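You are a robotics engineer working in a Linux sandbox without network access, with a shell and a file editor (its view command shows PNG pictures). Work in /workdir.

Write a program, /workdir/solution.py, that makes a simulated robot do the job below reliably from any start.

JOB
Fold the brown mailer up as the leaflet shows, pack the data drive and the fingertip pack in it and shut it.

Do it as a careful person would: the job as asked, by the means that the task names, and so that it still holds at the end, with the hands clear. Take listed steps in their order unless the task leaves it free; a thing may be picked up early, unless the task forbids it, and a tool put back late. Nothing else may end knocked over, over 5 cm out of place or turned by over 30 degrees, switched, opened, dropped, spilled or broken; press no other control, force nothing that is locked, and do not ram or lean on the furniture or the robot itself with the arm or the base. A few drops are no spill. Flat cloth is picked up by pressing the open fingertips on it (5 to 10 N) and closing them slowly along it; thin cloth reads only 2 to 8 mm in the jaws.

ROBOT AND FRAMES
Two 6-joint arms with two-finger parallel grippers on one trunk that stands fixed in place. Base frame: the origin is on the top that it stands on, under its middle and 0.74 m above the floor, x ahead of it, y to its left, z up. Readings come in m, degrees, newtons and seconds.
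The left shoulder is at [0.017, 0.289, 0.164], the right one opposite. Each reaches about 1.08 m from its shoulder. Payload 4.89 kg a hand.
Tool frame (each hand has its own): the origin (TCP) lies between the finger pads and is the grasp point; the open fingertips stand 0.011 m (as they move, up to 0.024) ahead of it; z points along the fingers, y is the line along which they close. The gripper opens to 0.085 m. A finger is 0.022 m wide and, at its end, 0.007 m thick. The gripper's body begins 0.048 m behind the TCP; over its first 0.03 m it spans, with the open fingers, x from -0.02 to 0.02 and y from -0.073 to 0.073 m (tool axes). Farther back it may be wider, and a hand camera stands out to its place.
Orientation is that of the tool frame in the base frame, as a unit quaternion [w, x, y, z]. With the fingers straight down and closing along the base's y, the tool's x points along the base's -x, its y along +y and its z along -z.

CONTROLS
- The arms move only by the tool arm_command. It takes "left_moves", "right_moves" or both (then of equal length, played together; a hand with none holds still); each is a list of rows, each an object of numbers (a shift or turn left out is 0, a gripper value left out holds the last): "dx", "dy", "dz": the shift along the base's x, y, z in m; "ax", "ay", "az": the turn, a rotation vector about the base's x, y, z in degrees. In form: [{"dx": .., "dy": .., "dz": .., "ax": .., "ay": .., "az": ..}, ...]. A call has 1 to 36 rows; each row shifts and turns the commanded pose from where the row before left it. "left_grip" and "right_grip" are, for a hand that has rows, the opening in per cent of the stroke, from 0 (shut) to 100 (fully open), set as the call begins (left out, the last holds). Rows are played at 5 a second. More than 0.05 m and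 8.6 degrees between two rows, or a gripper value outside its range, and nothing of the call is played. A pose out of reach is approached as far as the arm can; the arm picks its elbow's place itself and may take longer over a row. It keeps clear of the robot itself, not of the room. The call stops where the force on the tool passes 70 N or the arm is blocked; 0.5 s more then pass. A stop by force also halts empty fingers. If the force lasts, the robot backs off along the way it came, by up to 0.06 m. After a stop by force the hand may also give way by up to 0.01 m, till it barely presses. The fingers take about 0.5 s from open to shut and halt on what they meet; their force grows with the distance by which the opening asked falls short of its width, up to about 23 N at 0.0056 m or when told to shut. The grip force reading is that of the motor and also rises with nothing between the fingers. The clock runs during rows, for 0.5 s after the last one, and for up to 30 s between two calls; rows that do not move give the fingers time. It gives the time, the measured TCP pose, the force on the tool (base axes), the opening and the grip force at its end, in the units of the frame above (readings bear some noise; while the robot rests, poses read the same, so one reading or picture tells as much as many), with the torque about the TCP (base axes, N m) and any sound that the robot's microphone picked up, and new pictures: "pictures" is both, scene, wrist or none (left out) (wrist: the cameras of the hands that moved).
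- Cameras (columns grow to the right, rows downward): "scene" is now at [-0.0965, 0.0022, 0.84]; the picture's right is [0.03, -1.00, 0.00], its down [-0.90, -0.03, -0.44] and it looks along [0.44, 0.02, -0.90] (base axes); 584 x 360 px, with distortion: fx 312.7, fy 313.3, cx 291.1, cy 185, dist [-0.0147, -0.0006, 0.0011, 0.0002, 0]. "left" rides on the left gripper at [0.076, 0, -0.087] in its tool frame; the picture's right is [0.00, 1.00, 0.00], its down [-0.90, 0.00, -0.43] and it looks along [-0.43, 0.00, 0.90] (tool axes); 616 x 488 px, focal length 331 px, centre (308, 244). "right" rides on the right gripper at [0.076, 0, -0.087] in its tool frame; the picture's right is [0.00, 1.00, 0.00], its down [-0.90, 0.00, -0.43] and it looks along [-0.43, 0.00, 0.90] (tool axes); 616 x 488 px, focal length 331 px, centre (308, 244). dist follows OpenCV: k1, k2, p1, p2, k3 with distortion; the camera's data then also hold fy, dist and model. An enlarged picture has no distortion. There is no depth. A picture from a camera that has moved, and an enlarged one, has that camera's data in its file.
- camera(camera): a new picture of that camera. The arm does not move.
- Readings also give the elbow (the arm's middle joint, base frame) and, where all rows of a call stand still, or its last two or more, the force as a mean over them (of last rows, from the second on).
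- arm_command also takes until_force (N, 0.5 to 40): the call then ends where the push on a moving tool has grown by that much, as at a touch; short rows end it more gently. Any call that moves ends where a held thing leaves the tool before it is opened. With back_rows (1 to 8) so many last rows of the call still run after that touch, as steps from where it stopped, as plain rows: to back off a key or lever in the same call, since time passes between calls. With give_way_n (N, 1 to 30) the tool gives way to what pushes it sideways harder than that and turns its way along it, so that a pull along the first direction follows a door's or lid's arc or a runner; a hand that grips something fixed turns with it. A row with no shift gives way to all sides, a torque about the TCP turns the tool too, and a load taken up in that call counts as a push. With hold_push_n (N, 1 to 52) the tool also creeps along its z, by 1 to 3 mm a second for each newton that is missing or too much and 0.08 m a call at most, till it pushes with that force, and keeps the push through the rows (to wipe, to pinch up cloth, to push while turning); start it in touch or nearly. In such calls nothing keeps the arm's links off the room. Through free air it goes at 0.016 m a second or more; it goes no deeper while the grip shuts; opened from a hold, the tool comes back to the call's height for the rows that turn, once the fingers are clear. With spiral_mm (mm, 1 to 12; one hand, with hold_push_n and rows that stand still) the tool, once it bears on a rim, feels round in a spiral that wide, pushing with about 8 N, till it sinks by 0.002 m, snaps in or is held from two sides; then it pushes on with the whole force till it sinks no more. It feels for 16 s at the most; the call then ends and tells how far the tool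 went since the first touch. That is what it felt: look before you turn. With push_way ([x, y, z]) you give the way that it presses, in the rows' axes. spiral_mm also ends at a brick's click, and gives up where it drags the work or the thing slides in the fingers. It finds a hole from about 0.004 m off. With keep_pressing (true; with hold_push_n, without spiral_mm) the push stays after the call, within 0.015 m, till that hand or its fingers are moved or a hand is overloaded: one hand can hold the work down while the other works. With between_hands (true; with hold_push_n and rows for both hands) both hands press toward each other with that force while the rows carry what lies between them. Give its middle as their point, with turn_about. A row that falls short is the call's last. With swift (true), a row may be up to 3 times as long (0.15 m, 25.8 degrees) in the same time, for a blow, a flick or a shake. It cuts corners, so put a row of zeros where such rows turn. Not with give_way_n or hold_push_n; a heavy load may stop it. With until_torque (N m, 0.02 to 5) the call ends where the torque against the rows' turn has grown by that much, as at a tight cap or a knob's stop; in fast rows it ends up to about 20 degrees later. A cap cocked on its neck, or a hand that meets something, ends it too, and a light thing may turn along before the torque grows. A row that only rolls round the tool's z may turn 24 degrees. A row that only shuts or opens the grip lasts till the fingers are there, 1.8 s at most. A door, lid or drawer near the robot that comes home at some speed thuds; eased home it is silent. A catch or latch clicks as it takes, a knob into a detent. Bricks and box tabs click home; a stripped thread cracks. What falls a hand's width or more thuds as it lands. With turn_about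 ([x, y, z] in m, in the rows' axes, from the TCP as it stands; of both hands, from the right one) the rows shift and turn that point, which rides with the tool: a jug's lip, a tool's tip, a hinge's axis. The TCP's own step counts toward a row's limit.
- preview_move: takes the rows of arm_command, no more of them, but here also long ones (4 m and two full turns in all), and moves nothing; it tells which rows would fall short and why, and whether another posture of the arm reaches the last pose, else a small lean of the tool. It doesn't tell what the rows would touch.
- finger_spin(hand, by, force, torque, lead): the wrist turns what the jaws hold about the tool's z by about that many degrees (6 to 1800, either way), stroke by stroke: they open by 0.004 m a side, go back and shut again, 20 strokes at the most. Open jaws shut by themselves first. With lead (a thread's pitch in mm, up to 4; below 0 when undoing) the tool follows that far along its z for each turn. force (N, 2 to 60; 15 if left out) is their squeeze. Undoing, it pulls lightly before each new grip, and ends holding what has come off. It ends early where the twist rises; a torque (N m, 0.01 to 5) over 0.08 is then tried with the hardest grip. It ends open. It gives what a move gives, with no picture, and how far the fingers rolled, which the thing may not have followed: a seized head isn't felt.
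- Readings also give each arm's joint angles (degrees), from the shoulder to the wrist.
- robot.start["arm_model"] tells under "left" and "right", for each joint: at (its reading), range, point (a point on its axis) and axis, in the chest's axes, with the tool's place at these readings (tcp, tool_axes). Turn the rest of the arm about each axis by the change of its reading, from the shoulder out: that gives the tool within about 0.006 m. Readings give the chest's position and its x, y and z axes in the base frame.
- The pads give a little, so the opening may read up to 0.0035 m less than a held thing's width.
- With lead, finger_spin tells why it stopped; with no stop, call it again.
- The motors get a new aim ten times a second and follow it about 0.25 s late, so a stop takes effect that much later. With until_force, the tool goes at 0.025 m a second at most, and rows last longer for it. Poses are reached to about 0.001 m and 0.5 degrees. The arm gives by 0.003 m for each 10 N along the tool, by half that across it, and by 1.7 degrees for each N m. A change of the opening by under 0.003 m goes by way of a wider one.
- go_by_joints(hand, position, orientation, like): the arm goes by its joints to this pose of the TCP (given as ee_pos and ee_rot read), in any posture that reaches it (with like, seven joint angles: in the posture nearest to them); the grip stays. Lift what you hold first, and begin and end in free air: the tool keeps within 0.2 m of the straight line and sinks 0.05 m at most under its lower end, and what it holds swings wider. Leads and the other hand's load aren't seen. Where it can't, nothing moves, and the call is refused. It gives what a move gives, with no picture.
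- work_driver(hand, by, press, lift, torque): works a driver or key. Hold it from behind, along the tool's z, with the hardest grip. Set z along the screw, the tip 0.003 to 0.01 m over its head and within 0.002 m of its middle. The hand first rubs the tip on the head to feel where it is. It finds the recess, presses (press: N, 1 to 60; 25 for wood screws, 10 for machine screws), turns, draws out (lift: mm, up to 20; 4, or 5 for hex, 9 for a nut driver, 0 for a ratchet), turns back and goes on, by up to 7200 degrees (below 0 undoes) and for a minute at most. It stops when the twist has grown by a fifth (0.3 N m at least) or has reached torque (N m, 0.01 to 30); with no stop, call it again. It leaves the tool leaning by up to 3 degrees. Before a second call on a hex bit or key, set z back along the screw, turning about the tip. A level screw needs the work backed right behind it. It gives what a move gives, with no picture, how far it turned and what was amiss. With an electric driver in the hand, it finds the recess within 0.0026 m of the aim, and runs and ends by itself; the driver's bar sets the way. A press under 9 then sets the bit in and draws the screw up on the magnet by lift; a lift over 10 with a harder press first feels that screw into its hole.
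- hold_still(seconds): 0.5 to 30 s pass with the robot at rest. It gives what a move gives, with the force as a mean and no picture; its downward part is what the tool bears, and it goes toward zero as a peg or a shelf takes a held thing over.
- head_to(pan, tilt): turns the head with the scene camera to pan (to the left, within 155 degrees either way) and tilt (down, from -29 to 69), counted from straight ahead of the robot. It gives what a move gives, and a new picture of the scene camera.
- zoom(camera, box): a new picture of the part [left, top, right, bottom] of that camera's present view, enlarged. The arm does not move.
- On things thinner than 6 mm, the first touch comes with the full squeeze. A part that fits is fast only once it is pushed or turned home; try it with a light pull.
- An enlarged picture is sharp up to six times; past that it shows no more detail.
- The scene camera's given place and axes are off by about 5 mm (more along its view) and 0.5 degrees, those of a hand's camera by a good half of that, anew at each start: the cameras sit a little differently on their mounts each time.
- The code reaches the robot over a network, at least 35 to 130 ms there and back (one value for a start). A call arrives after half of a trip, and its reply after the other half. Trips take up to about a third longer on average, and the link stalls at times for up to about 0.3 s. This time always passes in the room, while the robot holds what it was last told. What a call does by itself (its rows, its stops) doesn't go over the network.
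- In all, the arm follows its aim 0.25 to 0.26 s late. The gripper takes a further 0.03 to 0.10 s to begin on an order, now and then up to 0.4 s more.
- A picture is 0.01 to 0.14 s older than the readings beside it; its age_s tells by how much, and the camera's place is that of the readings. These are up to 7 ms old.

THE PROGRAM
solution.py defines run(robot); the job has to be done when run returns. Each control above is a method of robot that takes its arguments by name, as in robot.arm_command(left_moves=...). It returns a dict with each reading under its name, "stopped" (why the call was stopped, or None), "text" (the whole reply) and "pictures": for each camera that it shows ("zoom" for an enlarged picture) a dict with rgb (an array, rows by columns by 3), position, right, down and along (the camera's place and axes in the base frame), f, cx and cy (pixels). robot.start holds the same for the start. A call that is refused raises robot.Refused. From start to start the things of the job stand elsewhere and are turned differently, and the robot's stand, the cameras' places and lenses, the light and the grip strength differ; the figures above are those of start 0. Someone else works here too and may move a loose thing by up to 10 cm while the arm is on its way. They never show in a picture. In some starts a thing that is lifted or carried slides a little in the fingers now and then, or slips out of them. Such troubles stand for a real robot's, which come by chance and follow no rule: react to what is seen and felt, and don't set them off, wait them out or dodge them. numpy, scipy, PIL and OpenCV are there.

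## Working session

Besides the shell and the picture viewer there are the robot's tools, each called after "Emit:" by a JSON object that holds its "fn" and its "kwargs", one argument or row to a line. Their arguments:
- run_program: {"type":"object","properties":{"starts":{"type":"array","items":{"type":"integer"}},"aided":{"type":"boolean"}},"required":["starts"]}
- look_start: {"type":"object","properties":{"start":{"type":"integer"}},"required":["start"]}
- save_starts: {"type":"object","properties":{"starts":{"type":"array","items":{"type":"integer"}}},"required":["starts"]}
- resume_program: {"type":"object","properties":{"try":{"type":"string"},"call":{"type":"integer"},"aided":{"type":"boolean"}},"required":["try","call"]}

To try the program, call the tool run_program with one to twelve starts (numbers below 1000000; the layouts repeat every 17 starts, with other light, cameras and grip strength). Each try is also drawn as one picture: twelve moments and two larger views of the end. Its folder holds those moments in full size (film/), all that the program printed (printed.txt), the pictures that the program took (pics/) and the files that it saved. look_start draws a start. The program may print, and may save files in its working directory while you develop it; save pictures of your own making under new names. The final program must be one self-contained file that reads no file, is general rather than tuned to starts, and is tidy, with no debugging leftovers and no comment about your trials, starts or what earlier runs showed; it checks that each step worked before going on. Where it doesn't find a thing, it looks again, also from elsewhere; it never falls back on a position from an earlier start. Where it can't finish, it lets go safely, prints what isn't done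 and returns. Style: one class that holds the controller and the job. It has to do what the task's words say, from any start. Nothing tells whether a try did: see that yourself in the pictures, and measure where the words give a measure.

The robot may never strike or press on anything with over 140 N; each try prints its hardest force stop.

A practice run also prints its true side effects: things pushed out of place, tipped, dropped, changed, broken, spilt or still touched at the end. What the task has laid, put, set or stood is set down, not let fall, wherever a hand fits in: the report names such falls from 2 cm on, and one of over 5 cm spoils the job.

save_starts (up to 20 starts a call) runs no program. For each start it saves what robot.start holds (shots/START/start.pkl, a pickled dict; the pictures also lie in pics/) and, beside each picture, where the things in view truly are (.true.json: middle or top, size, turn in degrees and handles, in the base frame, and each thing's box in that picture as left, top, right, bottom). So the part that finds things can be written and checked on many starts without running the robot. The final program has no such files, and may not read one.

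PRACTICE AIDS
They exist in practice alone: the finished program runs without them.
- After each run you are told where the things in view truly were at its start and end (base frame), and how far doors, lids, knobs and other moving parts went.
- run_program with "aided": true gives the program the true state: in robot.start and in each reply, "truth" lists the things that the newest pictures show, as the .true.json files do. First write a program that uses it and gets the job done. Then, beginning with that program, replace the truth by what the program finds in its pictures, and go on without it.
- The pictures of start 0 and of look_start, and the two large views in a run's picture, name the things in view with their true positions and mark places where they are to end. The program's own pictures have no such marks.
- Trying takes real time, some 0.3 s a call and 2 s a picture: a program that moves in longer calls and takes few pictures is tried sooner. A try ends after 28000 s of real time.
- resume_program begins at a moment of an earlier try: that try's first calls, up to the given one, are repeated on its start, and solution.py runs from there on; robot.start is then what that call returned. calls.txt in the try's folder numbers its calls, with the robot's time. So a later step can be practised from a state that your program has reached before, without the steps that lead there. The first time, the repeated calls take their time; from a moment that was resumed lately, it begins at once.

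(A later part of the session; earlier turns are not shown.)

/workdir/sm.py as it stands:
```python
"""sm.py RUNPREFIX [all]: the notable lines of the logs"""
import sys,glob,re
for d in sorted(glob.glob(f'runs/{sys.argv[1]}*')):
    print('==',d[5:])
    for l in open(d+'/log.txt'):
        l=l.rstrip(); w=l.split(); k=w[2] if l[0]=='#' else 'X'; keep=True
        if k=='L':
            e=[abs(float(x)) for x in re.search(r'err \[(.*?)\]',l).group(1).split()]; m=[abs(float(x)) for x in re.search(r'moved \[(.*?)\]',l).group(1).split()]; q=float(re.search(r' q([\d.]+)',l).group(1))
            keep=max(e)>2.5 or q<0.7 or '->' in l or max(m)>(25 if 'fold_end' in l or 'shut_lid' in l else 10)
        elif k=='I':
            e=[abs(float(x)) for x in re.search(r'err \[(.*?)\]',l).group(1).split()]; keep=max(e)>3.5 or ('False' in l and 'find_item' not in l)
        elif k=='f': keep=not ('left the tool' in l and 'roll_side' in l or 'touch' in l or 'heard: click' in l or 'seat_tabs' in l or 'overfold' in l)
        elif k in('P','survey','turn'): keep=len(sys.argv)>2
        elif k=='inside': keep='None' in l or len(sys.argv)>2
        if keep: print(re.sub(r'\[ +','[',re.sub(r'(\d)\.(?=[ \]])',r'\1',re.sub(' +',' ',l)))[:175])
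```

Emit:
{"fn": "run_program", "kwargs": {
  "starts": [53,40,41,42,44,47,48,49],
  "aided": true
}}

```text
start 53: the program ran to its end; ended at 720 s after 327 calls; force stops 0; side effects: none; picture: runs/043_start53/film.png
truly, at the start (base frame, m): brown mailer middle [0.278, -0.135, 0.002], turned 64.0 degrees; brown mailer inside top [0.274, -0.133, 0.003], turned 64.0 degrees; fingertip pack middle [0.318, 0.262, 0.01], turned 113.0 degrees; brown mailer right front ear middle [0.424, -0.056, 0.002], turned to -0.0 degrees (shut 90.0, open 0.0); brown mailer right inner wall middle [0.369, 0.053, 0.002], turned to 0.0 degrees (shut 90.0, open 0.0); brown mailer right wall top middle [0.354, 0.022, 0.002], turned to 0.0 degrees (shut 90.0, open 0.0); brown mailer right outer wall middle [0.339, -0.009, 0.002], turned to 0.0 degrees (shut 90.0, open 0.0); piece of cord middle [0.034, -0.684, 0.003]; brown mailer front wall middle [0.366, -0.178, 0.002], turned to 0.0 degrees (shut 90.0, open 0.0)
truly, at the end (base frame, m): brown mailer middle [0.354, 0.002, 0.002], turned 90.0 degrees; brown mailer right wall top middle [0.354, 0.108, 0.064], turned to 91.8 degrees (shut 90.0, open 0.0); brown mailer left wall top middle [0.355, -0.103, 0.065], turned to 89.1 degrees (shut 90.0, open 0.0); brown mailer right outer wall middle [0.354, 0.111, 0.033], turned to 89.6 degrees (shut 90.0, open 0.0); brown mailer left outer wall middle [0.355, -0.106, 0.033], turned to 89.6 degrees (shut 90.0, open 0.0); brown mailer right lid wing middle [0.355, 0.099, 0.04], turned to 91.2 degrees (shut 90.0, open 0.0); brown mailer right inner wall middle [0.354, 0.104, 0.033], turned to 87.5 degrees (shut 90.0, open 0.0); brown mailer left lid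 wing middle [0.356, -0.093, 0.04], turned to 93.5 degrees (shut 90.0, open 0.0); brown mailer left inner wall middle [0.355, -0.099, 0.034], turned to 90.2 degrees (shut 90.0, open 0.0); brown mailer lid middle [0.354, 0.002, 0.063], turned to 89.9 degrees (shut 90.0, open 0.0); brown mailer tuck flap middle [0.418, 0.003, 0.034], turned to 89.7 degrees (shut 90.0, open 0.0); brown mailer front wall middle [0.422, 0.003, 0.033], turned to 88.4 degrees (shut 90.0, open 0.0); brown mailer back wall middle [0.288, 0.002, 0.033], turned to 91.2 degrees (shut 90.0, open 0.0)
truly, parts that move: brown mailer right front ear turns from 90 (shut) to 0 (open) degrees: -0 at the start, -0.4 to 153.6 on the way, 89.6 at the end; brown mailer right inner wall turns from 90 (shut) to 0 (open) degrees: 0 at the start, 0 to 109 on the way, 87.5 at the end; brown mailer right wall top turns from 90 (shut) to 0 (open) degrees: 0 at the start, 0 to 99 on the way, 91.8 at the end; brown mailer right outer wall turns from 90 (shut) to 0 (open) degrees: 0 at the start, -0.5 to 90.4 on the way, 89.6 at the end; brown mailer front wall turns from 90 (shut) to 0 (open) degrees: 0 at the start, 0 to 134.6 on the way, 88.4 at the end; brown mailer left front ear turns from 90 (shut) to 0 (open) degrees: -0 at the start, -2.1 to 155 on the way, 89.6 at the end; brown mailer right back ear turns from 90 (shut) to 0 (open) degrees: 0 at the start, -31.2 to 149.9 on the way, 89.6 at the end; brown mailer left outer wall turns from 90 (shut) to 0 (open) degrees: 0 at the start, -3 to 90.4 on the way, 89.6 at the end

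start 40: the program ran to its end; ended at 768 s after 345 calls; force stops 0; side effects: none; picture: runs/043_start40/film.png
truly, at the start (base frame, m): brown mailer middle [0.261, -0.047, 0.002], turned 70.0 degrees; brown mailer inside top [0.258, -0.045, 0.003], turned 70.0 degrees; fingertip pack middle [0.162, 0.283, 0.01], turned -114.0 degrees; brown mailer right front ear middle [0.399, 0.046, 0.002], turned to -0.0 degrees (shut 90.0, open 0.0); brown mailer right inner wall middle [0.334, 0.149, 0.002], turned to 0.0 degrees (shut 90.0, open 0.0); brown mailer right wall top middle [0.322, 0.117, 0.002], turned to 0.0 degrees (shut 90.0, open 0.0); brown mailer right outer wall middle [0.31, 0.085, 0.002], turned to 0.0 degrees (shut 90.0, open 0.0); brown mailer front wall middle [0.353, -0.081, 0.002], turned to 0.0 degrees (shut 90.0, open 0.0)
truly, at the end (base frame, m): brown mailer middle [0.318, -0.002, 0.002], turned 90.0 degrees; brown mailer right wall top middle [0.318, 0.104, 0.065], turned to 90.2 degrees (shut 90.0, open 0.0); brown mailer left wall top middle [0.317, -0.107, 0.064], turned to 93.6 degrees (shut 90.0, open 0.0); brown mailer right outer wall middle [0.318, 0.107, 0.033], turned to 89.6 degrees (shut 90.0, open 0.0); brown mailer left outer wall middle [0.317, -0.11, 0.033], turned to 89.6 degrees (shut 90.0, open 0.0); brown mailer right lid wing middle [0.319, 0.095, 0.04], turned to 92.1 degrees (shut 90.0, open 0.0); brown mailer left lid wing middle [0.318, -0.097, 0.04], turned to 93.2 degrees (shut 90.0, open 0.0); brown mailer right inner wall middle [0.318, 0.1, 0.033], turned to 89.1 degrees (shut 90.0, open 0.0); brown mailer left inner wall middle [0.317, -0.103, 0.033], turned to 85.8 degrees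 (shut 90.0, open 0.0); brown mailer lid middle [0.317, -0.002, 0.064], turned to 89.6 degrees (shut 90.0, open 0.0); brown mailer tuck flap middle [0.382, -0.002, 0.034], turned to 90.0 degrees (shut 90.0, open 0.0); brown mailer front wall middle [0.385, -0.002, 0.033], turned to 88.6 degrees (shut 90.0, open 0.0); brown mailer back wall middle [0.252, -0.001, 0.033], turned to 91.2 degrees (shut 90.0, open 0.0)
truly, parts that move: brown mailer right front ear turns from 90 (shut) to 0 (open) degrees: -0 at the start, -5.1 to 148.4 on the way, 89.6 at the end; brown mailer right inner wall turns from 90 (shut) to 0 (open) degrees: 0 at the start, 0 to 108.8 on the way, 89.1 at the end; brown mailer right wall top turns from 90 (shut) to 0 (open) degrees: 0 at the start, -0.4 to 98.2 on the way, 90.2 at the end; brown mailer right outer wall turns from 90 (shut) to 0 (open) degrees: 0 at the start, -2.8 to 90.4 on the way, 89.6 at the end; brown mailer front wall turns from 90 (shut) to 0 (open) degrees: 0 at the start, -0.1 to 134.8 on the way, 88.6 at the end; brown mailer left front ear turns from 90 (shut) to 0 (open) degrees: -0 at the start, -0.5 to 156 on the way, 89.6 at the end; brown mailer right back ear turns from 90 (shut) to 0 (open) degrees: 0 at the start, -31.2 to 144.6 on the way, 89.6 at the end; brown mailer left outer wall turns from 90 (shut) to 0 (open) degrees: 0 at the start, -1.2 to 90.4 on the way, 89.6 at the end

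start 41: the program ran to its end; ended at 805 s after 357 calls; force stops 0; side effects: none; picture: runs/043_start41/film.png
truly, at the start (base frame, m): brown mailer middle [0.25, 0.056, 0.002], turned 102.0 degrees; data drive middle [0.082, -0.269, 0.008], turned -84.0 degrees; brown mailer inside top [0.246, 0.055, 0.003], turned 102.0 degrees; fingertip pack middle [0.288, 0.357, 0.01], turned -80.0 degrees; brown mailer left front ear middle [0.373, -0.056, 0.002], turned to -0.0 degrees (shut 90.0, open 0.0); brown mailer front wall middle [0.346, 0.076, 0.002], turned to 0.0 degrees (shut 90.0, open 0.0); brown mailer left inner wall middle [0.294, -0.148, 0.002], turned to 0.0 degrees (shut 90.0, open 0.0); brown mailer left wall top middle [0.286, -0.115, 0.002], turned to 0.0 degrees (shut 90.0, open 0.0); brown mailer left outer wall middle [0.279, -0.081, 0.002], turned to 0.0 degrees (shut 90.0, open 0.0); brown mailer left back ear middle [0.184, -0.096, 0.002], turned to 0.0 degrees (shut 90.0, open 0.0); brown mailer right front ear middle [0.317, 0.208, 0.002], turned to -0.0 degrees (shut 90.0, open 0.0)
truly, at the end (base frame, m): brown mailer middle [0.311, 0.0, 0.002], turned 89.0 degrees; brown mailer right wall top middle [0.313, 0.106, 0.064], turned to 93.0 degrees (shut 90.0, open 0.0); brown mailer left wall top middle [0.309, -0.105, 0.064], turned to 93.0 degrees (shut 90.0, open 0.0); brown mailer right outer wall middle [0.313, 0.109, 0.033], turned to 89.6 degrees (shut 90.0, open 0.0); brown mailer right lid wing middle [0.314, 0.097, 0.041], turned to 90.0 degrees (shut 90.0, open 0.0); brown mailer left outer wall middle [0.309, -0.108, 0.033], turned to 89.6 degrees (shut 90.0, open 0.0); brown mailer right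 inner wall middle [0.313, 0.102, 0.033], turned to 86.3 degrees (shut 90.0, open 0.0); brown mailer left lid wing middle [0.311, -0.095, 0.041], turned to 92.7 degrees (shut 90.0, open 0.0); brown mailer left inner wall middle [0.309, -0.101, 0.033], turned to 86.3 degrees (shut 90.0, open 0.0); brown mailer lid middle [0.311, 0.0, 0.065], turned to 88.6 degrees (shut 90.0, open 0.0); brown mailer tuck flap middle [0.375, -0.001, 0.037], turned to 91.0 degrees (shut 90.0, open 0.0); brown mailer front wall middle [0.378, -0.001, 0.033], turned to 88.5 degrees (shut 90.0, open 0.0); brown mailer back wall middle [0.245, 0.001, 0.033], turned to 91.2 degrees (shut 90.0, open 0.0)
truly, parts that move: brown mailer left front ear turns from 90 (shut) to 0 (open) degrees: -0 at the start, -4.2 to 155.6 on the way, 89.6 at the end; brown mailer front wall turns from 90 (shut) to 0 (open) degrees: 0 at the start, -1.3 to 134.4 on the way, 88.5 at the end; brown mailer left inner wall turns from 90 (shut) to 0 (open) degrees: 0 at the start, 0 to 108.5 on the way, 86.3 at the end; brown mailer left wall top turns from 90 (shut) to 0 (open) degrees: 0 at the start, 0 to 98.1 on the way, 93 at the end; brown mailer left outer wall turns from 90 (shut) to 0 (open) degrees: 0 at the start, -3.5 to 90.4 on the way, 89.6 at the end; brown mailer left back ear turns from 90 (shut) to 0 (open) degrees: 0 at the start, -36.8 to 148.1 on the way, 89.6 at the end; brown mailer right front ear turns from 90 (shut) to 0 (open) degrees: -0 at the start, -0.1 to 154.6 on the way, 89.6 at the end; brown mailer right outer wall turns from 90 (shut) to 0 (open) degrees: 0 at the start, 0 to 90.4 on the way, 89.6 at the end

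start 42: the program ran to its end; ended at 740 s after 332 calls; force stops 0; side effects: none; picture: runs/043_start42/film.png
truly, at the start (base frame, m): brown mailer middle [0.213, -0.011, 0.002], turned 72.0 degrees; data drive middle [0.203, -0.366, 0.008], turned -79.0 degrees; brown mailer inside top [0.209, -0.01, 0.003], turned 72.0 degrees; fingertip pack middle [0.166, 0.289, 0.01], turned 148.0 degrees; brown mailer right front ear middle [0.346, 0.088, 0.002], turned to -0.0 degrees (shut 90.0, open 0.0); brown mailer right inner wall middle [0.276, 0.188, 0.002], turned to 0.0 degrees (shut 90.0, open 0.0)
truly, at the end (base frame, m): brown mailer middle [0.311, -0.001, 0.002], turned 89.0 degrees; brown mailer left wall top middle [0.309, -0.106, 0.064], turned to 91.7 degrees (shut 90.0, open 0.0); brown mailer right wall top middle [0.314, 0.104, 0.065], turned to 89.8 degrees (shut 90.0, open 0.0); brown mailer left outer wall middle [0.309, -0.109, 0.033], turned to 89.6 degrees (shut 90.0, open 0.0); brown mailer right outer wall middle [0.314, 0.108, 0.033], turned to 89.6 degrees (shut 90.0, open 0.0); brown mailer left lid wing middle [0.31, -0.095, 0.04], turned to 95.7 degrees (shut 90.0, open 0.0); brown mailer left inner wall middle [0.309, -0.102, 0.033], turned to 87.6 degrees (shut 90.0, open 0.0); brown mailer right lid wing middle [0.314, 0.094, 0.04], turned to 94.6 degrees (shut 90.0, open 0.0); brown mailer right inner wall middle [0.314, 0.101, 0.034], turned to 89.5 degrees (shut 90.0, open 0.0); brown mailer lid middle [0.311, -0.001, 0.063], turned to 89.8 degrees (shut 90.0, open 0.0); brown mailer tuck flap middle [0.375, -0.002, 0.034], turned to 89.8 degrees (shut 90.0, open 0.0); brown mailer front wall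 middle [0.379, -0.002, 0.033], turned to 88.4 degrees (shut 90.0, open 0.0); brown mailer back wall middle [0.246, 0.001, 0.033], turned to 91.2 degrees (shut 90.0, open 0.0)
truly, parts that move: brown mailer right front ear turns from 90 (shut) to 0 (open) degrees: -0 at the start, -0 to 148.9 on the way, 89.6 at the end; brown mailer right inner wall turns from 90 (shut) to 0 (open) degrees: 0 at the start, 0 to 109.6 on the way, 89.5 at the end; brown mailer right wall top turns from 90 (shut) to 0 (open) degrees: 0 at the start, 0 to 98.5 on the way, 89.8 at the end; brown mailer left front ear turns from 90 (shut) to 0 (open) degrees: -0 at the start, -5.2 to 151.1 on the way, 89.6 at the end; brown mailer right outer wall turns from 90 (shut) to 0 (open) degrees: 0 at the start, -1.2 to 90.4 on the way, 89.6 at the end; brown mailer front wall turns from 90 (shut) to 0 (open) degrees: 0 at the start, -1.3 to 133.4 on the way, 88.4 at the end; brown mailer left outer wall turns from 90 (shut) to 0 (open) degrees: 0 at the start, -2.9 to 90.4 on the way, 89.6 at the end; brown mailer right back ear turns from 90 (shut) to 0 (open) degrees: 0 at the start, -31.4 to 149.5 on the way, 89.6 at the end

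start 44: the program ran to its end; ended at 719 s after 326 calls; force stops 0; side effects: none; picture: runs/043_start44/film.png
truly, at the start (base frame, m): brown mailer middle [0.24, -0.012, 0.002], turned 82.0 degrees; data drive middle [0.251, -0.317, 0.008], turned -144.0 degrees; brown mailer inside top [0.236, -0.012, 0.003], turned 82.0 degrees; fingertip pack middle [0.199, 0.273, 0.01], turned -169.0 degrees; brown mailer right front ear middle [0.355, 0.107, 0.002], turned to -0.0 degrees (shut 90.0, open 0.0); brown mailer left front ear middle [0.317, -0.16, 0.002], turned to -0.0 degrees (shut 90.0, open 0.0); brown mailer right inner wall middle [0.27, 0.195, 0.002], turned to 0.0 degrees (shut 90.0, open 0.0); brown mailer right wall top middle [0.265, 0.161, 0.002], turned to 0.0 degrees (shut 90.0, open 0.0); brown mailer right outer wall middle [0.26, 0.126, 0.002], turned to 0.0 degrees (shut 90.0, open 0.0); brown mailer front wall middle [0.337, -0.026, 0.002], turned to 0.0 degrees (shut 90.0, open 0.0); brown mailer left inner wall middle [0.21, -0.219, 0.002], turned to 0.0 degrees (shut 90.0, open 0.0); brown mailer left wall top middle [0.215, -0.185, 0.002], turned to 0.0 degrees (shut 90.0, open 0.0); brown mailer left outer wall middle [0.22, -0.151, 0.002], turned to 0.0 degrees (shut 90.0, open 0.0)
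truly, at the end (base frame, m): brown mailer middle [0.313, 0.0, 0.002], turned 90.0 degrees; brown mailer left wall top middle [0.314, -0.106, 0.065], turned to 83.5 degrees (shut 90.0, open 0.0); brown mailer right wall top middle [0.312, 0.105, 0.065], turned to 88.7 degrees (shut 90.0, open 0.0); brown mailer left outer wall middle [0.314, -0.109, 0.033], turned to 89.6 degrees (shut 90.0, open 0.0); brown mailer left inner wall middle [0.314, -0.102, 0.034], turned to 95.8 degrees (shut 90.0, open 0.0); brown mailer right outer wall middle [0.312, 0.108, 0.033], turned to 89.6 degrees (shut 90.0, open 0.0); brown mailer left lid wing middle [0.314, -0.095, 0.039], turned to 94.8 degrees (shut 90.0, open 0.0); brown mailer right lid wing middle [0.313, 0.095, 0.039], turned to 93.7 degrees (shut 90.0, open 0.0); brown mailer right inner wall middle [0.312, 0.101, 0.034], turned to 90.6 degrees (shut 90.0, open 0.0); brown mailer lid middle [0.313, 0.0, 0.063], turned to 90.2 degrees (shut 90.0, open 0.0); brown mailer front wall middle [0.38, 0.0, 0.033], turned to 88.7 degrees (shut 90.0, open 0.0); brown mailer tuck flap middle [0.377, 0.0, 0.033], turned to 89.4 degrees (shut 90.0, open 0.0); brown mailer back wall middle [0.247, -0.001, 0.033], turned to 91.2 degrees (shut 90.0, open 0.0)
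truly, parts that move: brown mailer right front ear turns from 90 (shut) to 0 (open) degrees: -0 at the start, -3.5 to 150.9 on the way, 89.6 at the end; brown mailer left front ear turns from 90 (shut) to 0 (open) degrees: -0 at the start, -0.4 to 152.4 on the way, 89.6 at the end; brown mailer right inner wall turns from 90 (shut) to 0 (open) degrees: 0 at the start, 0 to 107.8 on the way, 90.6 at the end; brown mailer right wall top turns from 90 (shut) to 0 (open) degrees: 0 at the start, -0.1 to 98.8 on the way, 88.7 at the end; brown mailer right outer wall turns from 90 (shut) to 0 (open) degrees: 0 at the start, -5 to 90.4 on the way, 89.6 at the end; brown mailer front wall turns from 90 (shut) to 0 (open) degrees: 0 at the start, 0 to 134.5 on the way, 88.7 at the end; brown mailer left inner wall turns from 90 (shut) to 0 (open) degrees: 0 at the start, 0 to 108.9 on the way, 95.8 at the end; brown mailer left wall top turns from 90 (shut) to 0 (open) degrees: 0 at the start, 0 to 99 on the way, 83.5 at the end

start 47: the program ran to its end; ended at 661 s after 301 calls; force stops 0; side effects: none; picture: runs/043_start47/film.png
truly, at the start (base frame, m): brown mailer middle [0.251, -0.004, 0.002], turned 70.0 degrees; data drive middle [0.196, -0.36, 0.008], turned -24.0 degrees; brown mailer inside top [0.247, -0.003, 0.003], turned 70.0 degrees
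truly, at the end (base frame, m): brown mailer middle [0.317, -0.003, 0.002], turned 89.0 degrees; brown mailer left wall top middle [0.316, -0.109, 0.065], turned to 90.9 degrees (shut 90.0, open 0.0); brown mailer right wall top middle [0.318, 0.102, 0.065], turned to 89.9 degrees (shut 90.0, open 0.0); brown mailer left outer wall middle [0.316, -0.112, 0.033], turned to 89.6 degrees (shut 90.0, open 0.0); brown mailer right outer wall middle [0.318, 0.105, 0.033], turned to 89.6 degrees (shut 90.0, open 0.0); brown mailer left lid wing middle [0.317, -0.099, 0.04], turned to 93.1 degrees (shut 90.0, open 0.0); brown mailer left inner wall middle [0.316, -0.105, 0.033], turned to 88.4 degrees (shut 90.0, open 0.0); brown mailer right lid wing middle [0.319, 0.092, 0.04], turned to 94.3 degrees (shut 90.0, open 0.0); brown mailer right inner wall middle [0.318, 0.098, 0.034], turned to 89.5 degrees (shut 90.0, open 0.0); brown mailer lid middle [0.317, -0.003, 0.063], turned to 89.7 degrees (shut 90.0, open 0.0); brown mailer tuck flap middle [0.381, -0.004, 0.034], turned to 89.9 degrees (shut 90.0, open 0.0); brown mailer front wall middle [0.384, -0.004, 0.033], turned to 88.8 degrees (shut 90.0, open 0.0); brown mailer back wall middle [0.251, -0.003, 0.033], turned to 91.2 degrees (shut 90.0, open 0.0)
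truly, parts that move: brown mailer right front ear turns from 90 (shut) to 0 (open) degrees: -0 at the start, -6.2 to 151.3 on the way, 89.6 at the end; brown mailer right wall top turns from 90 (shut) to 0 (open) degrees: 0 at the start, 0 to 98.4 on the way, 89.9 at the end; brown mailer right inner wall turns from 90 (shut) to 0 (open) degrees: 0 at the start, 0 to 109.8 on the way, 89.5 at the end; brown mailer right outer wall turns from 90 (shut) to 0 (open) degrees: 0 at the start, -2.3 to 90.4 on the way, 89.6 at the end; brown mailer left front ear turns from 90 (shut) to 0 (open) degrees: -0 at the start, -0.1 to 150.8 on the way, 89.6 at the end; brown mailer front wall turns from 90 (shut) to 0 (open) degrees: 0 at the start, -0.5 to 134.3 on the way, 88.8 at the end; brown mailer right back ear turns from 90 (shut) to 0 (open) degrees: 0 at the start, -30.9 to 145.7 on the way, 89.6 at the end; brown mailer left outer wall turns from 90 (shut) to 0 (open) degrees: 0 at the start, -1.3 to 90.4 on the way, 89.6 at the end

start 48: the program ran to its end; ended at 640 s after 302 calls; force stops 0; side effects: none; picture: runs/043_start48/film.png
truly, at the start (base frame, m): brown mailer middle [0.258, 0.024, 0.002], turned 106.0 degrees; data drive middle [0.272, -0.331, 0.008], turned 65.0 degrees; brown mailer inside top [0.254, 0.023, 0.003], turned 106.0 degrees; fingertip pack middle [0.284, 0.338, 0.01], turned -145.0 degrees; brown mailer right front ear middle [0.315, 0.18, 0.002], turned to -0.0 degrees (shut 90.0, open 0.0)
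truly, at the end (base frame, m): brown mailer middle [0.305, -0.001, 0.002], turned 88.0 degrees; brown mailer right wall top middle [0.309, 0.104, 0.065], turned to 89.0 degrees (shut 90.0, open 0.0); brown mailer left wall top middle [0.302, -0.106, 0.064], turned to 93.5 degrees (shut 90.0, open 0.0); brown mailer right outer wall middle [0.309, 0.107, 0.033], turned to 89.6 degrees (shut 90.0, open 0.0); brown mailer right lid wing middle [0.309, 0.095, 0.039], turned to 92.8 degrees (shut 90.0, open 0.0); brown mailer right inner wall middle [0.309, 0.1, 0.034], turned to 90.4 degrees (shut 90.0, open 0.0); brown mailer left outer wall middle [0.302, -0.11, 0.033], turned to 89.6 degrees (shut 90.0, open 0.0); brown mailer left lid wing middle [0.303, -0.097, 0.039], turned to 93.1 degrees (shut 90.0, open 0.0); brown mailer left inner wall middle [0.302, -0.102, 0.033], turned to 85.9 degrees (shut 90.0, open 0.0); brown mailer lid middle [0.305, -0.001, 0.063], turned to 90.2 degrees (shut 90.0, open 0.0); brown mailer front wall middle [0.373, -0.003, 0.033], turned to 88.3 degrees (shut 90.0, open 0.0); brown mailer tuck flap middle [0.369, -0.003, 0.033], turned to 89.4 degrees (shut 90.0, open 0.0); brown mailer back wall middle [0.239, 0.001, 0.033], turned to 91.2 degrees (shut 90.0, open 0.0)
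truly, parts that move: brown mailer right front ear turns from 90 (shut) to 0 (open) degrees: -0 at the start, -0.2 to 149.7 on the way, 89.6 at the end; brown mailer left inner wall turns from 90 (shut) to 0 (open) degrees: 0 at the start, 0 to 104.3 on the way, 85.9 at the end; brown mailer left front ear turns from 90 (shut) to 0 (open) degrees: -0 at the start, -1.2 to 148.3 on the way, 89.6 at the end; brown mailer left wall top turns from 90 (shut) to 0 (open) degrees: 0 at the start, 0 to 99.3 on the way, 93.5 at the end; brown mailer left outer wall turns from 90 (shut) to 0 (open) degrees: 0 at the start, -3.8 to 90.4 on the way, 89.6 at the end; brown mailer front wall turns from 90 (shut) to 0 (open) degrees: 0 at the start, -1 to 134.6 on the way, 88.3 at the end; brown mailer right outer wall turns from 90 (shut) to 0 (open) degrees: 0 at the start, -1.1 to 90.4 on the way, 89.6 at the end; brown mailer right wall top turns from 90 (shut) to 0 (open) degrees: 0 at the start, 0 to 99.1 on the way, 89 at the end

start 49: the program ran to its end; ended at 753 s after 345 calls; force stops 0; side effects: none; picture: runs/043_start49/film.png
truly, at the start (base frame, m): brown mailer middle [0.281, 0.009, 0.002], turned 118.0 degrees; data drive middle [0.227, -0.351, 0.008], turned 53.0 degrees; brown mailer inside top [0.277, 0.007, 0.003], turned 118.0 degrees; fingertip pack middle [0.2, 0.316, 0.01], turned -92.0 degrees; brown mailer left inner wall middle [0.378, -0.176, 0.002], turned to 0.0 degrees (shut 90.0, open 0.0); brown mailer left wall top middle [0.362, -0.146, 0.002], turned to 0.0 degrees (shut 90.0, open 0.0); brown mailer left front ear middle [0.429, -0.065, 0.002], turned to -0.0 degrees (shut 90.0, open 0.0); brown mailer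 left outer wall middle [0.346, -0.115, 0.002], turned to 0.0 degrees (shut 90.0, open 0.0); brown mailer right front ear middle [0.303, 0.174, 0.002], turned to -0.0 degrees (shut 90.0, open 0.0); brown mailer front wall middle [0.367, 0.055, 0.002], turned to 0.0 degrees (shut 90.0, open 0.0); brown mailer left back ear middle [0.258, -0.155, 0.002], turned to 0.0 degrees (shut 90.0, open 0.0)
truly, at the end (base frame, m): brown mailer middle [0.362, -0.001, 0.002], turned 90.0 degrees; brown mailer left wall top middle [0.361, -0.106, 0.065], turned to 89.6 degrees (shut 90.0, open 0.0); brown mailer right wall top middle [0.362, 0.104, 0.064], turned to 92.5 degrees (shut 90.0, open 0.0); brown mailer right outer wall middle [0.362, 0.108, 0.033], turned to 89.6 degrees (shut 90.0, open 0.0); brown mailer left outer wall middle [0.361, -0.109, 0.033], turned to 89.6 degrees (shut 90.0, open 0.0); brown mailer left lid wing middle [0.362, -0.097, 0.04], turned to 92.7 degrees (shut 90.0, open 0.0); brown mailer right lid wing middle [0.363, 0.094, 0.04], turned to 94.3 degrees (shut 90.0, open 0.0); brown mailer left inner wall middle [0.361, -0.102, 0.034], turned to 89.8 degrees (shut 90.0, open 0.0); brown mailer right inner wall middle [0.362, 0.1, 0.033], turned to 86.8 degrees (shut 90.0, open 0.0); brown mailer lid middle [0.362, -0.001, 0.064], turned to 89.6 degrees (shut 90.0, open 0.0); brown mailer tuck flap middle [0.426, -0.001, 0.034], turned to 90.0 degrees (shut 90.0, open 0.0); brown mailer front wall middle [0.429, -0.001, 0.033], turned to 88.4 degrees (shut 90.0, open 0.0); brown mailer back wall middle [0.296, -0.001, 0.033], turned to 91.2 degrees (shut 90.0, open 0.0)
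truly, parts that move: brown mailer left inner wall turns from 90 (shut) to 0 (open) degrees: 0 at the start, 0 to 108.2 on the way, 89.8 at the end; brown mailer left wall top turns from 90 (shut) to 0 (open) degrees: 0 at the start, -0.1 to 99.2 on the way, 89.6 at the end; brown mailer left front ear turns from 90 (shut) to 0 (open) degrees: -0 at the start, -5.9 to 152.5 on the way, 89.6 at the end; brown mailer left outer wall turns from 90 (shut) to 0 (open) degrees: 0 at the start, -2.1 to 90.4 on the way, 89.6 at the end; brown mailer right front ear turns from 90 (shut) to 0 (open) degrees: -0 at the start, -0 to 150.5 on the way, 89.6 at the end; brown mailer front wall turns from 90 (shut) to 0 (open) degrees: 0 at the start, -0.3 to 133.8 on the way, 88.4 at the end; brown mailer left back ear turns from 90 (shut) to 0 (open) degrees: 0 at the start, -30.8 to 145.5 on the way, 89.6 at the end; brown mailer right outer wall turns from 90 (shut) to 0 (open) degrees: 0 at the start, -0.3 to 90.4 on the way, 89.6 at the end
```

```bash
cd /workdir; python sm.py 043 | grep -v -E "transfer (data|fing)|tuck_in:.*left the tool" | cut -c1-200; grep -h " inside " runs/043*/log.txt | sed -E 's/ +/ /g' | cut -c1-120
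```

```text
== 043_start40
#9 11s I survey:1005 data True true [245 -449 -172] err [7 2 0] tilt 0 z 0.008
#183 430s I transfer:1105 data True true [245 -449 -172] err [7 3 2] tilt 0 z 0.008
While packing the data drive: the data drive is not in the jaws
#199 466s inside data None (array([312., -380., 8]), -166.0, 0)
#210 490s f transfer:1117 stopped in row 21 (right hand): the held thing left the tool
While packing the data drive: stopped in row 21 (right hand): the held thing left the tool; the commanded pose is now the measured one
#222 515s inside data None (array([265., -293., 8]), -65.0, 0)
#223 515s I find_item:1030 data True true [265 -293 -65] err [-1 9 6] tilt 0 z 0.008
#227 519s I transfer:1105 data True true [265 -293 -65] err [3 1 4] tilt 0 z 0.008
The mailer is folded, packed and shut.
#345 768s end cpu 68
== 043_start41
#9 9s I survey:1005 data False true [82 -269 -84] err [-82 269 84] tilt 0 z 0.008
#13 27s I find_item:1040 data False true [82 -269 -84] err [-82 269 84] tilt 0 z 0.008
#17 38s I find_item:1040 data False true [82 -269 -84] err [-82 269 84] tilt 0 z 0.008
#21 47s I find_item:1040 data False true [82 -269 -84] err [-82 269 84] tilt 0 z 0.008
#59 157s I find_item:1030 data False true [296 -406 -180] err [4 1 0] tilt 0 z 0.008
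#131 330s L close_side:1412 [307 -0 50] moved [0 1 -0] err [1 -0 0] q0.80 fe-91 be-84 BW76 BW->76
The mailer is folded, packed and shut.
#357 804s end cpu 94
== 043_start42
#9 11s I survey:1005 data True true [203 -366 -79] err [-2 7 -1] tilt 0 z 0.008
#14 25s I find_item:1030 data False true [203 -366 -79] err [-2 7 -1] tilt 0 z 0.008
#17 33s I find_item:1040 data True true [203 -366 -79] err [3 3 9] tilt 0 z 0.008
#22 45s I transfer:1105 data True true [203 -366 -79] err [6 1 0] tilt 0 z 0.008
#33 66s I find_item:1030 data False true [296 -407 -173] err [4 2 -7] tilt 0 z 0.008
The mailer is folded, packed and shut.
#332 740s end cpu 59
== 043_start44
#9 9s I survey:1005 data True true [251 -317 -144] err [5 3 -0] tilt 0 z 0.008
#33 59s I find_item:1030 fing True true [301 406 180] err [-1 -7 0] tilt 0 z 0.01
#102 228s L close_side:1412 [305 -2 -50] moved [1 -0 1] err [0 -1 0] q0.86 fe+88 be+88 BW74 BW->73
#207 462s I transfer:1105 data True true [251 -317 -144] err [4 4 -1] tilt 0 z 0.008
The mailer is folded, packed and shut.
#326 718s end cpu 60
== 043_start47
The mailer is folded, packed and shut.
#301 660s end cpu 58
== 043_start48
The mailer is folded, packed and shut.
#302 640s end cpu 58
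== 043_start49
While packing the data drive: the data drive caught on something on its way down
#201 465s L square_up:1329 [333 41 -1] moved [-10 41 -0] err [-0 -1 0] q0.93
#218 498s inside data None (array([228., -352., 8]), 54.0, 0)
#219 498s I find_item:1030 data False true [228 -352 54] err [2 4 -1] tilt 0 z 0.008
The mailer is folded, packed and shut.
#345 752s end cpu 67
== 043_start53
#83 198s L close_side:1412 [357 -2 50] moved [0 -0 -0] err [-1 0 0] q0.89 fe-91 be-81/89 BW74 BW->73
#191 430s I transfer:1105 data True true [295 -452 24] err [4 2 -1] tilt 0 z 0.008
While packing the fingertip pack: the fingertip pack is not where it was
#223 507s inside fing None (array([334., 269., 10]), 134.0, 0)
The mailer is folded, packed and shut.
#327 719s end cpu 61
#199 466s inside data None (array([ 312., -380., 8.]), -166.0, 0)
#222 515s inside data None (array([ 265., -293., 8.]), -65.0, 0)
#239 550s inside data [ -2. -34.] (array([286., -35., 11.]), -3.0, 0)
#260 604s inside fing [-7. 34.] (array([286., 34., 13.]), 0.0, 0)
#252 599s inside data [ -3. -33.] (array([284., -33., 11.]), 180.0, 0)
#273 648s inside fing [-1. 37.] (array([293., 37., 13.]), 0.0, 0)
#226 518s inside data [ 1. -36.] (array([289., -34., 11.]), -180.0, 0)
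#247 571s inside fing [-8. 36.] (array([288., 35., 13.]), -180.0, 0)
#220 501s inside data [ -7. -38.] (array([283., -39., 11.]), -180.0, 0)
#241 552s inside fing [-12. 35.] (array([283., 32., 13.]), -180.0, 0)
#195 447s inside data [ -4. -38.] (array([287., -41., 11.]), 0.0, 0)
#216 499s inside fing [-8. 33.] (array([289., 29., 13.]), 0.0, 0)
#198 446s inside data [ -3. -37.] (array([286., -36., 11.]), 0.0, 0)
#217 480s inside fing [-4. 37.] (array([290., 35., 13.]), -180.0, 0)
#218 498s inside data None (array([ 228., -352., 8.]), 54.0, 0)
#239 541s inside data [ -0. -37.] (array([340., -37., 11.]), 0.0, 0)
#260 593s inside fing [-4. 30.] (array([340., 30., 13.]), 0.0, 0)
#204 467s inside data [ -1. -38.] (array([335., -37., 11.]), 0.0, 0)
#223 507s inside fing None (array([334., 269., 10.]), 134.0, 0)
#242 556s inside fing [-6. 37.] (array([339., 35., 13.]), 180.0, 0)
```

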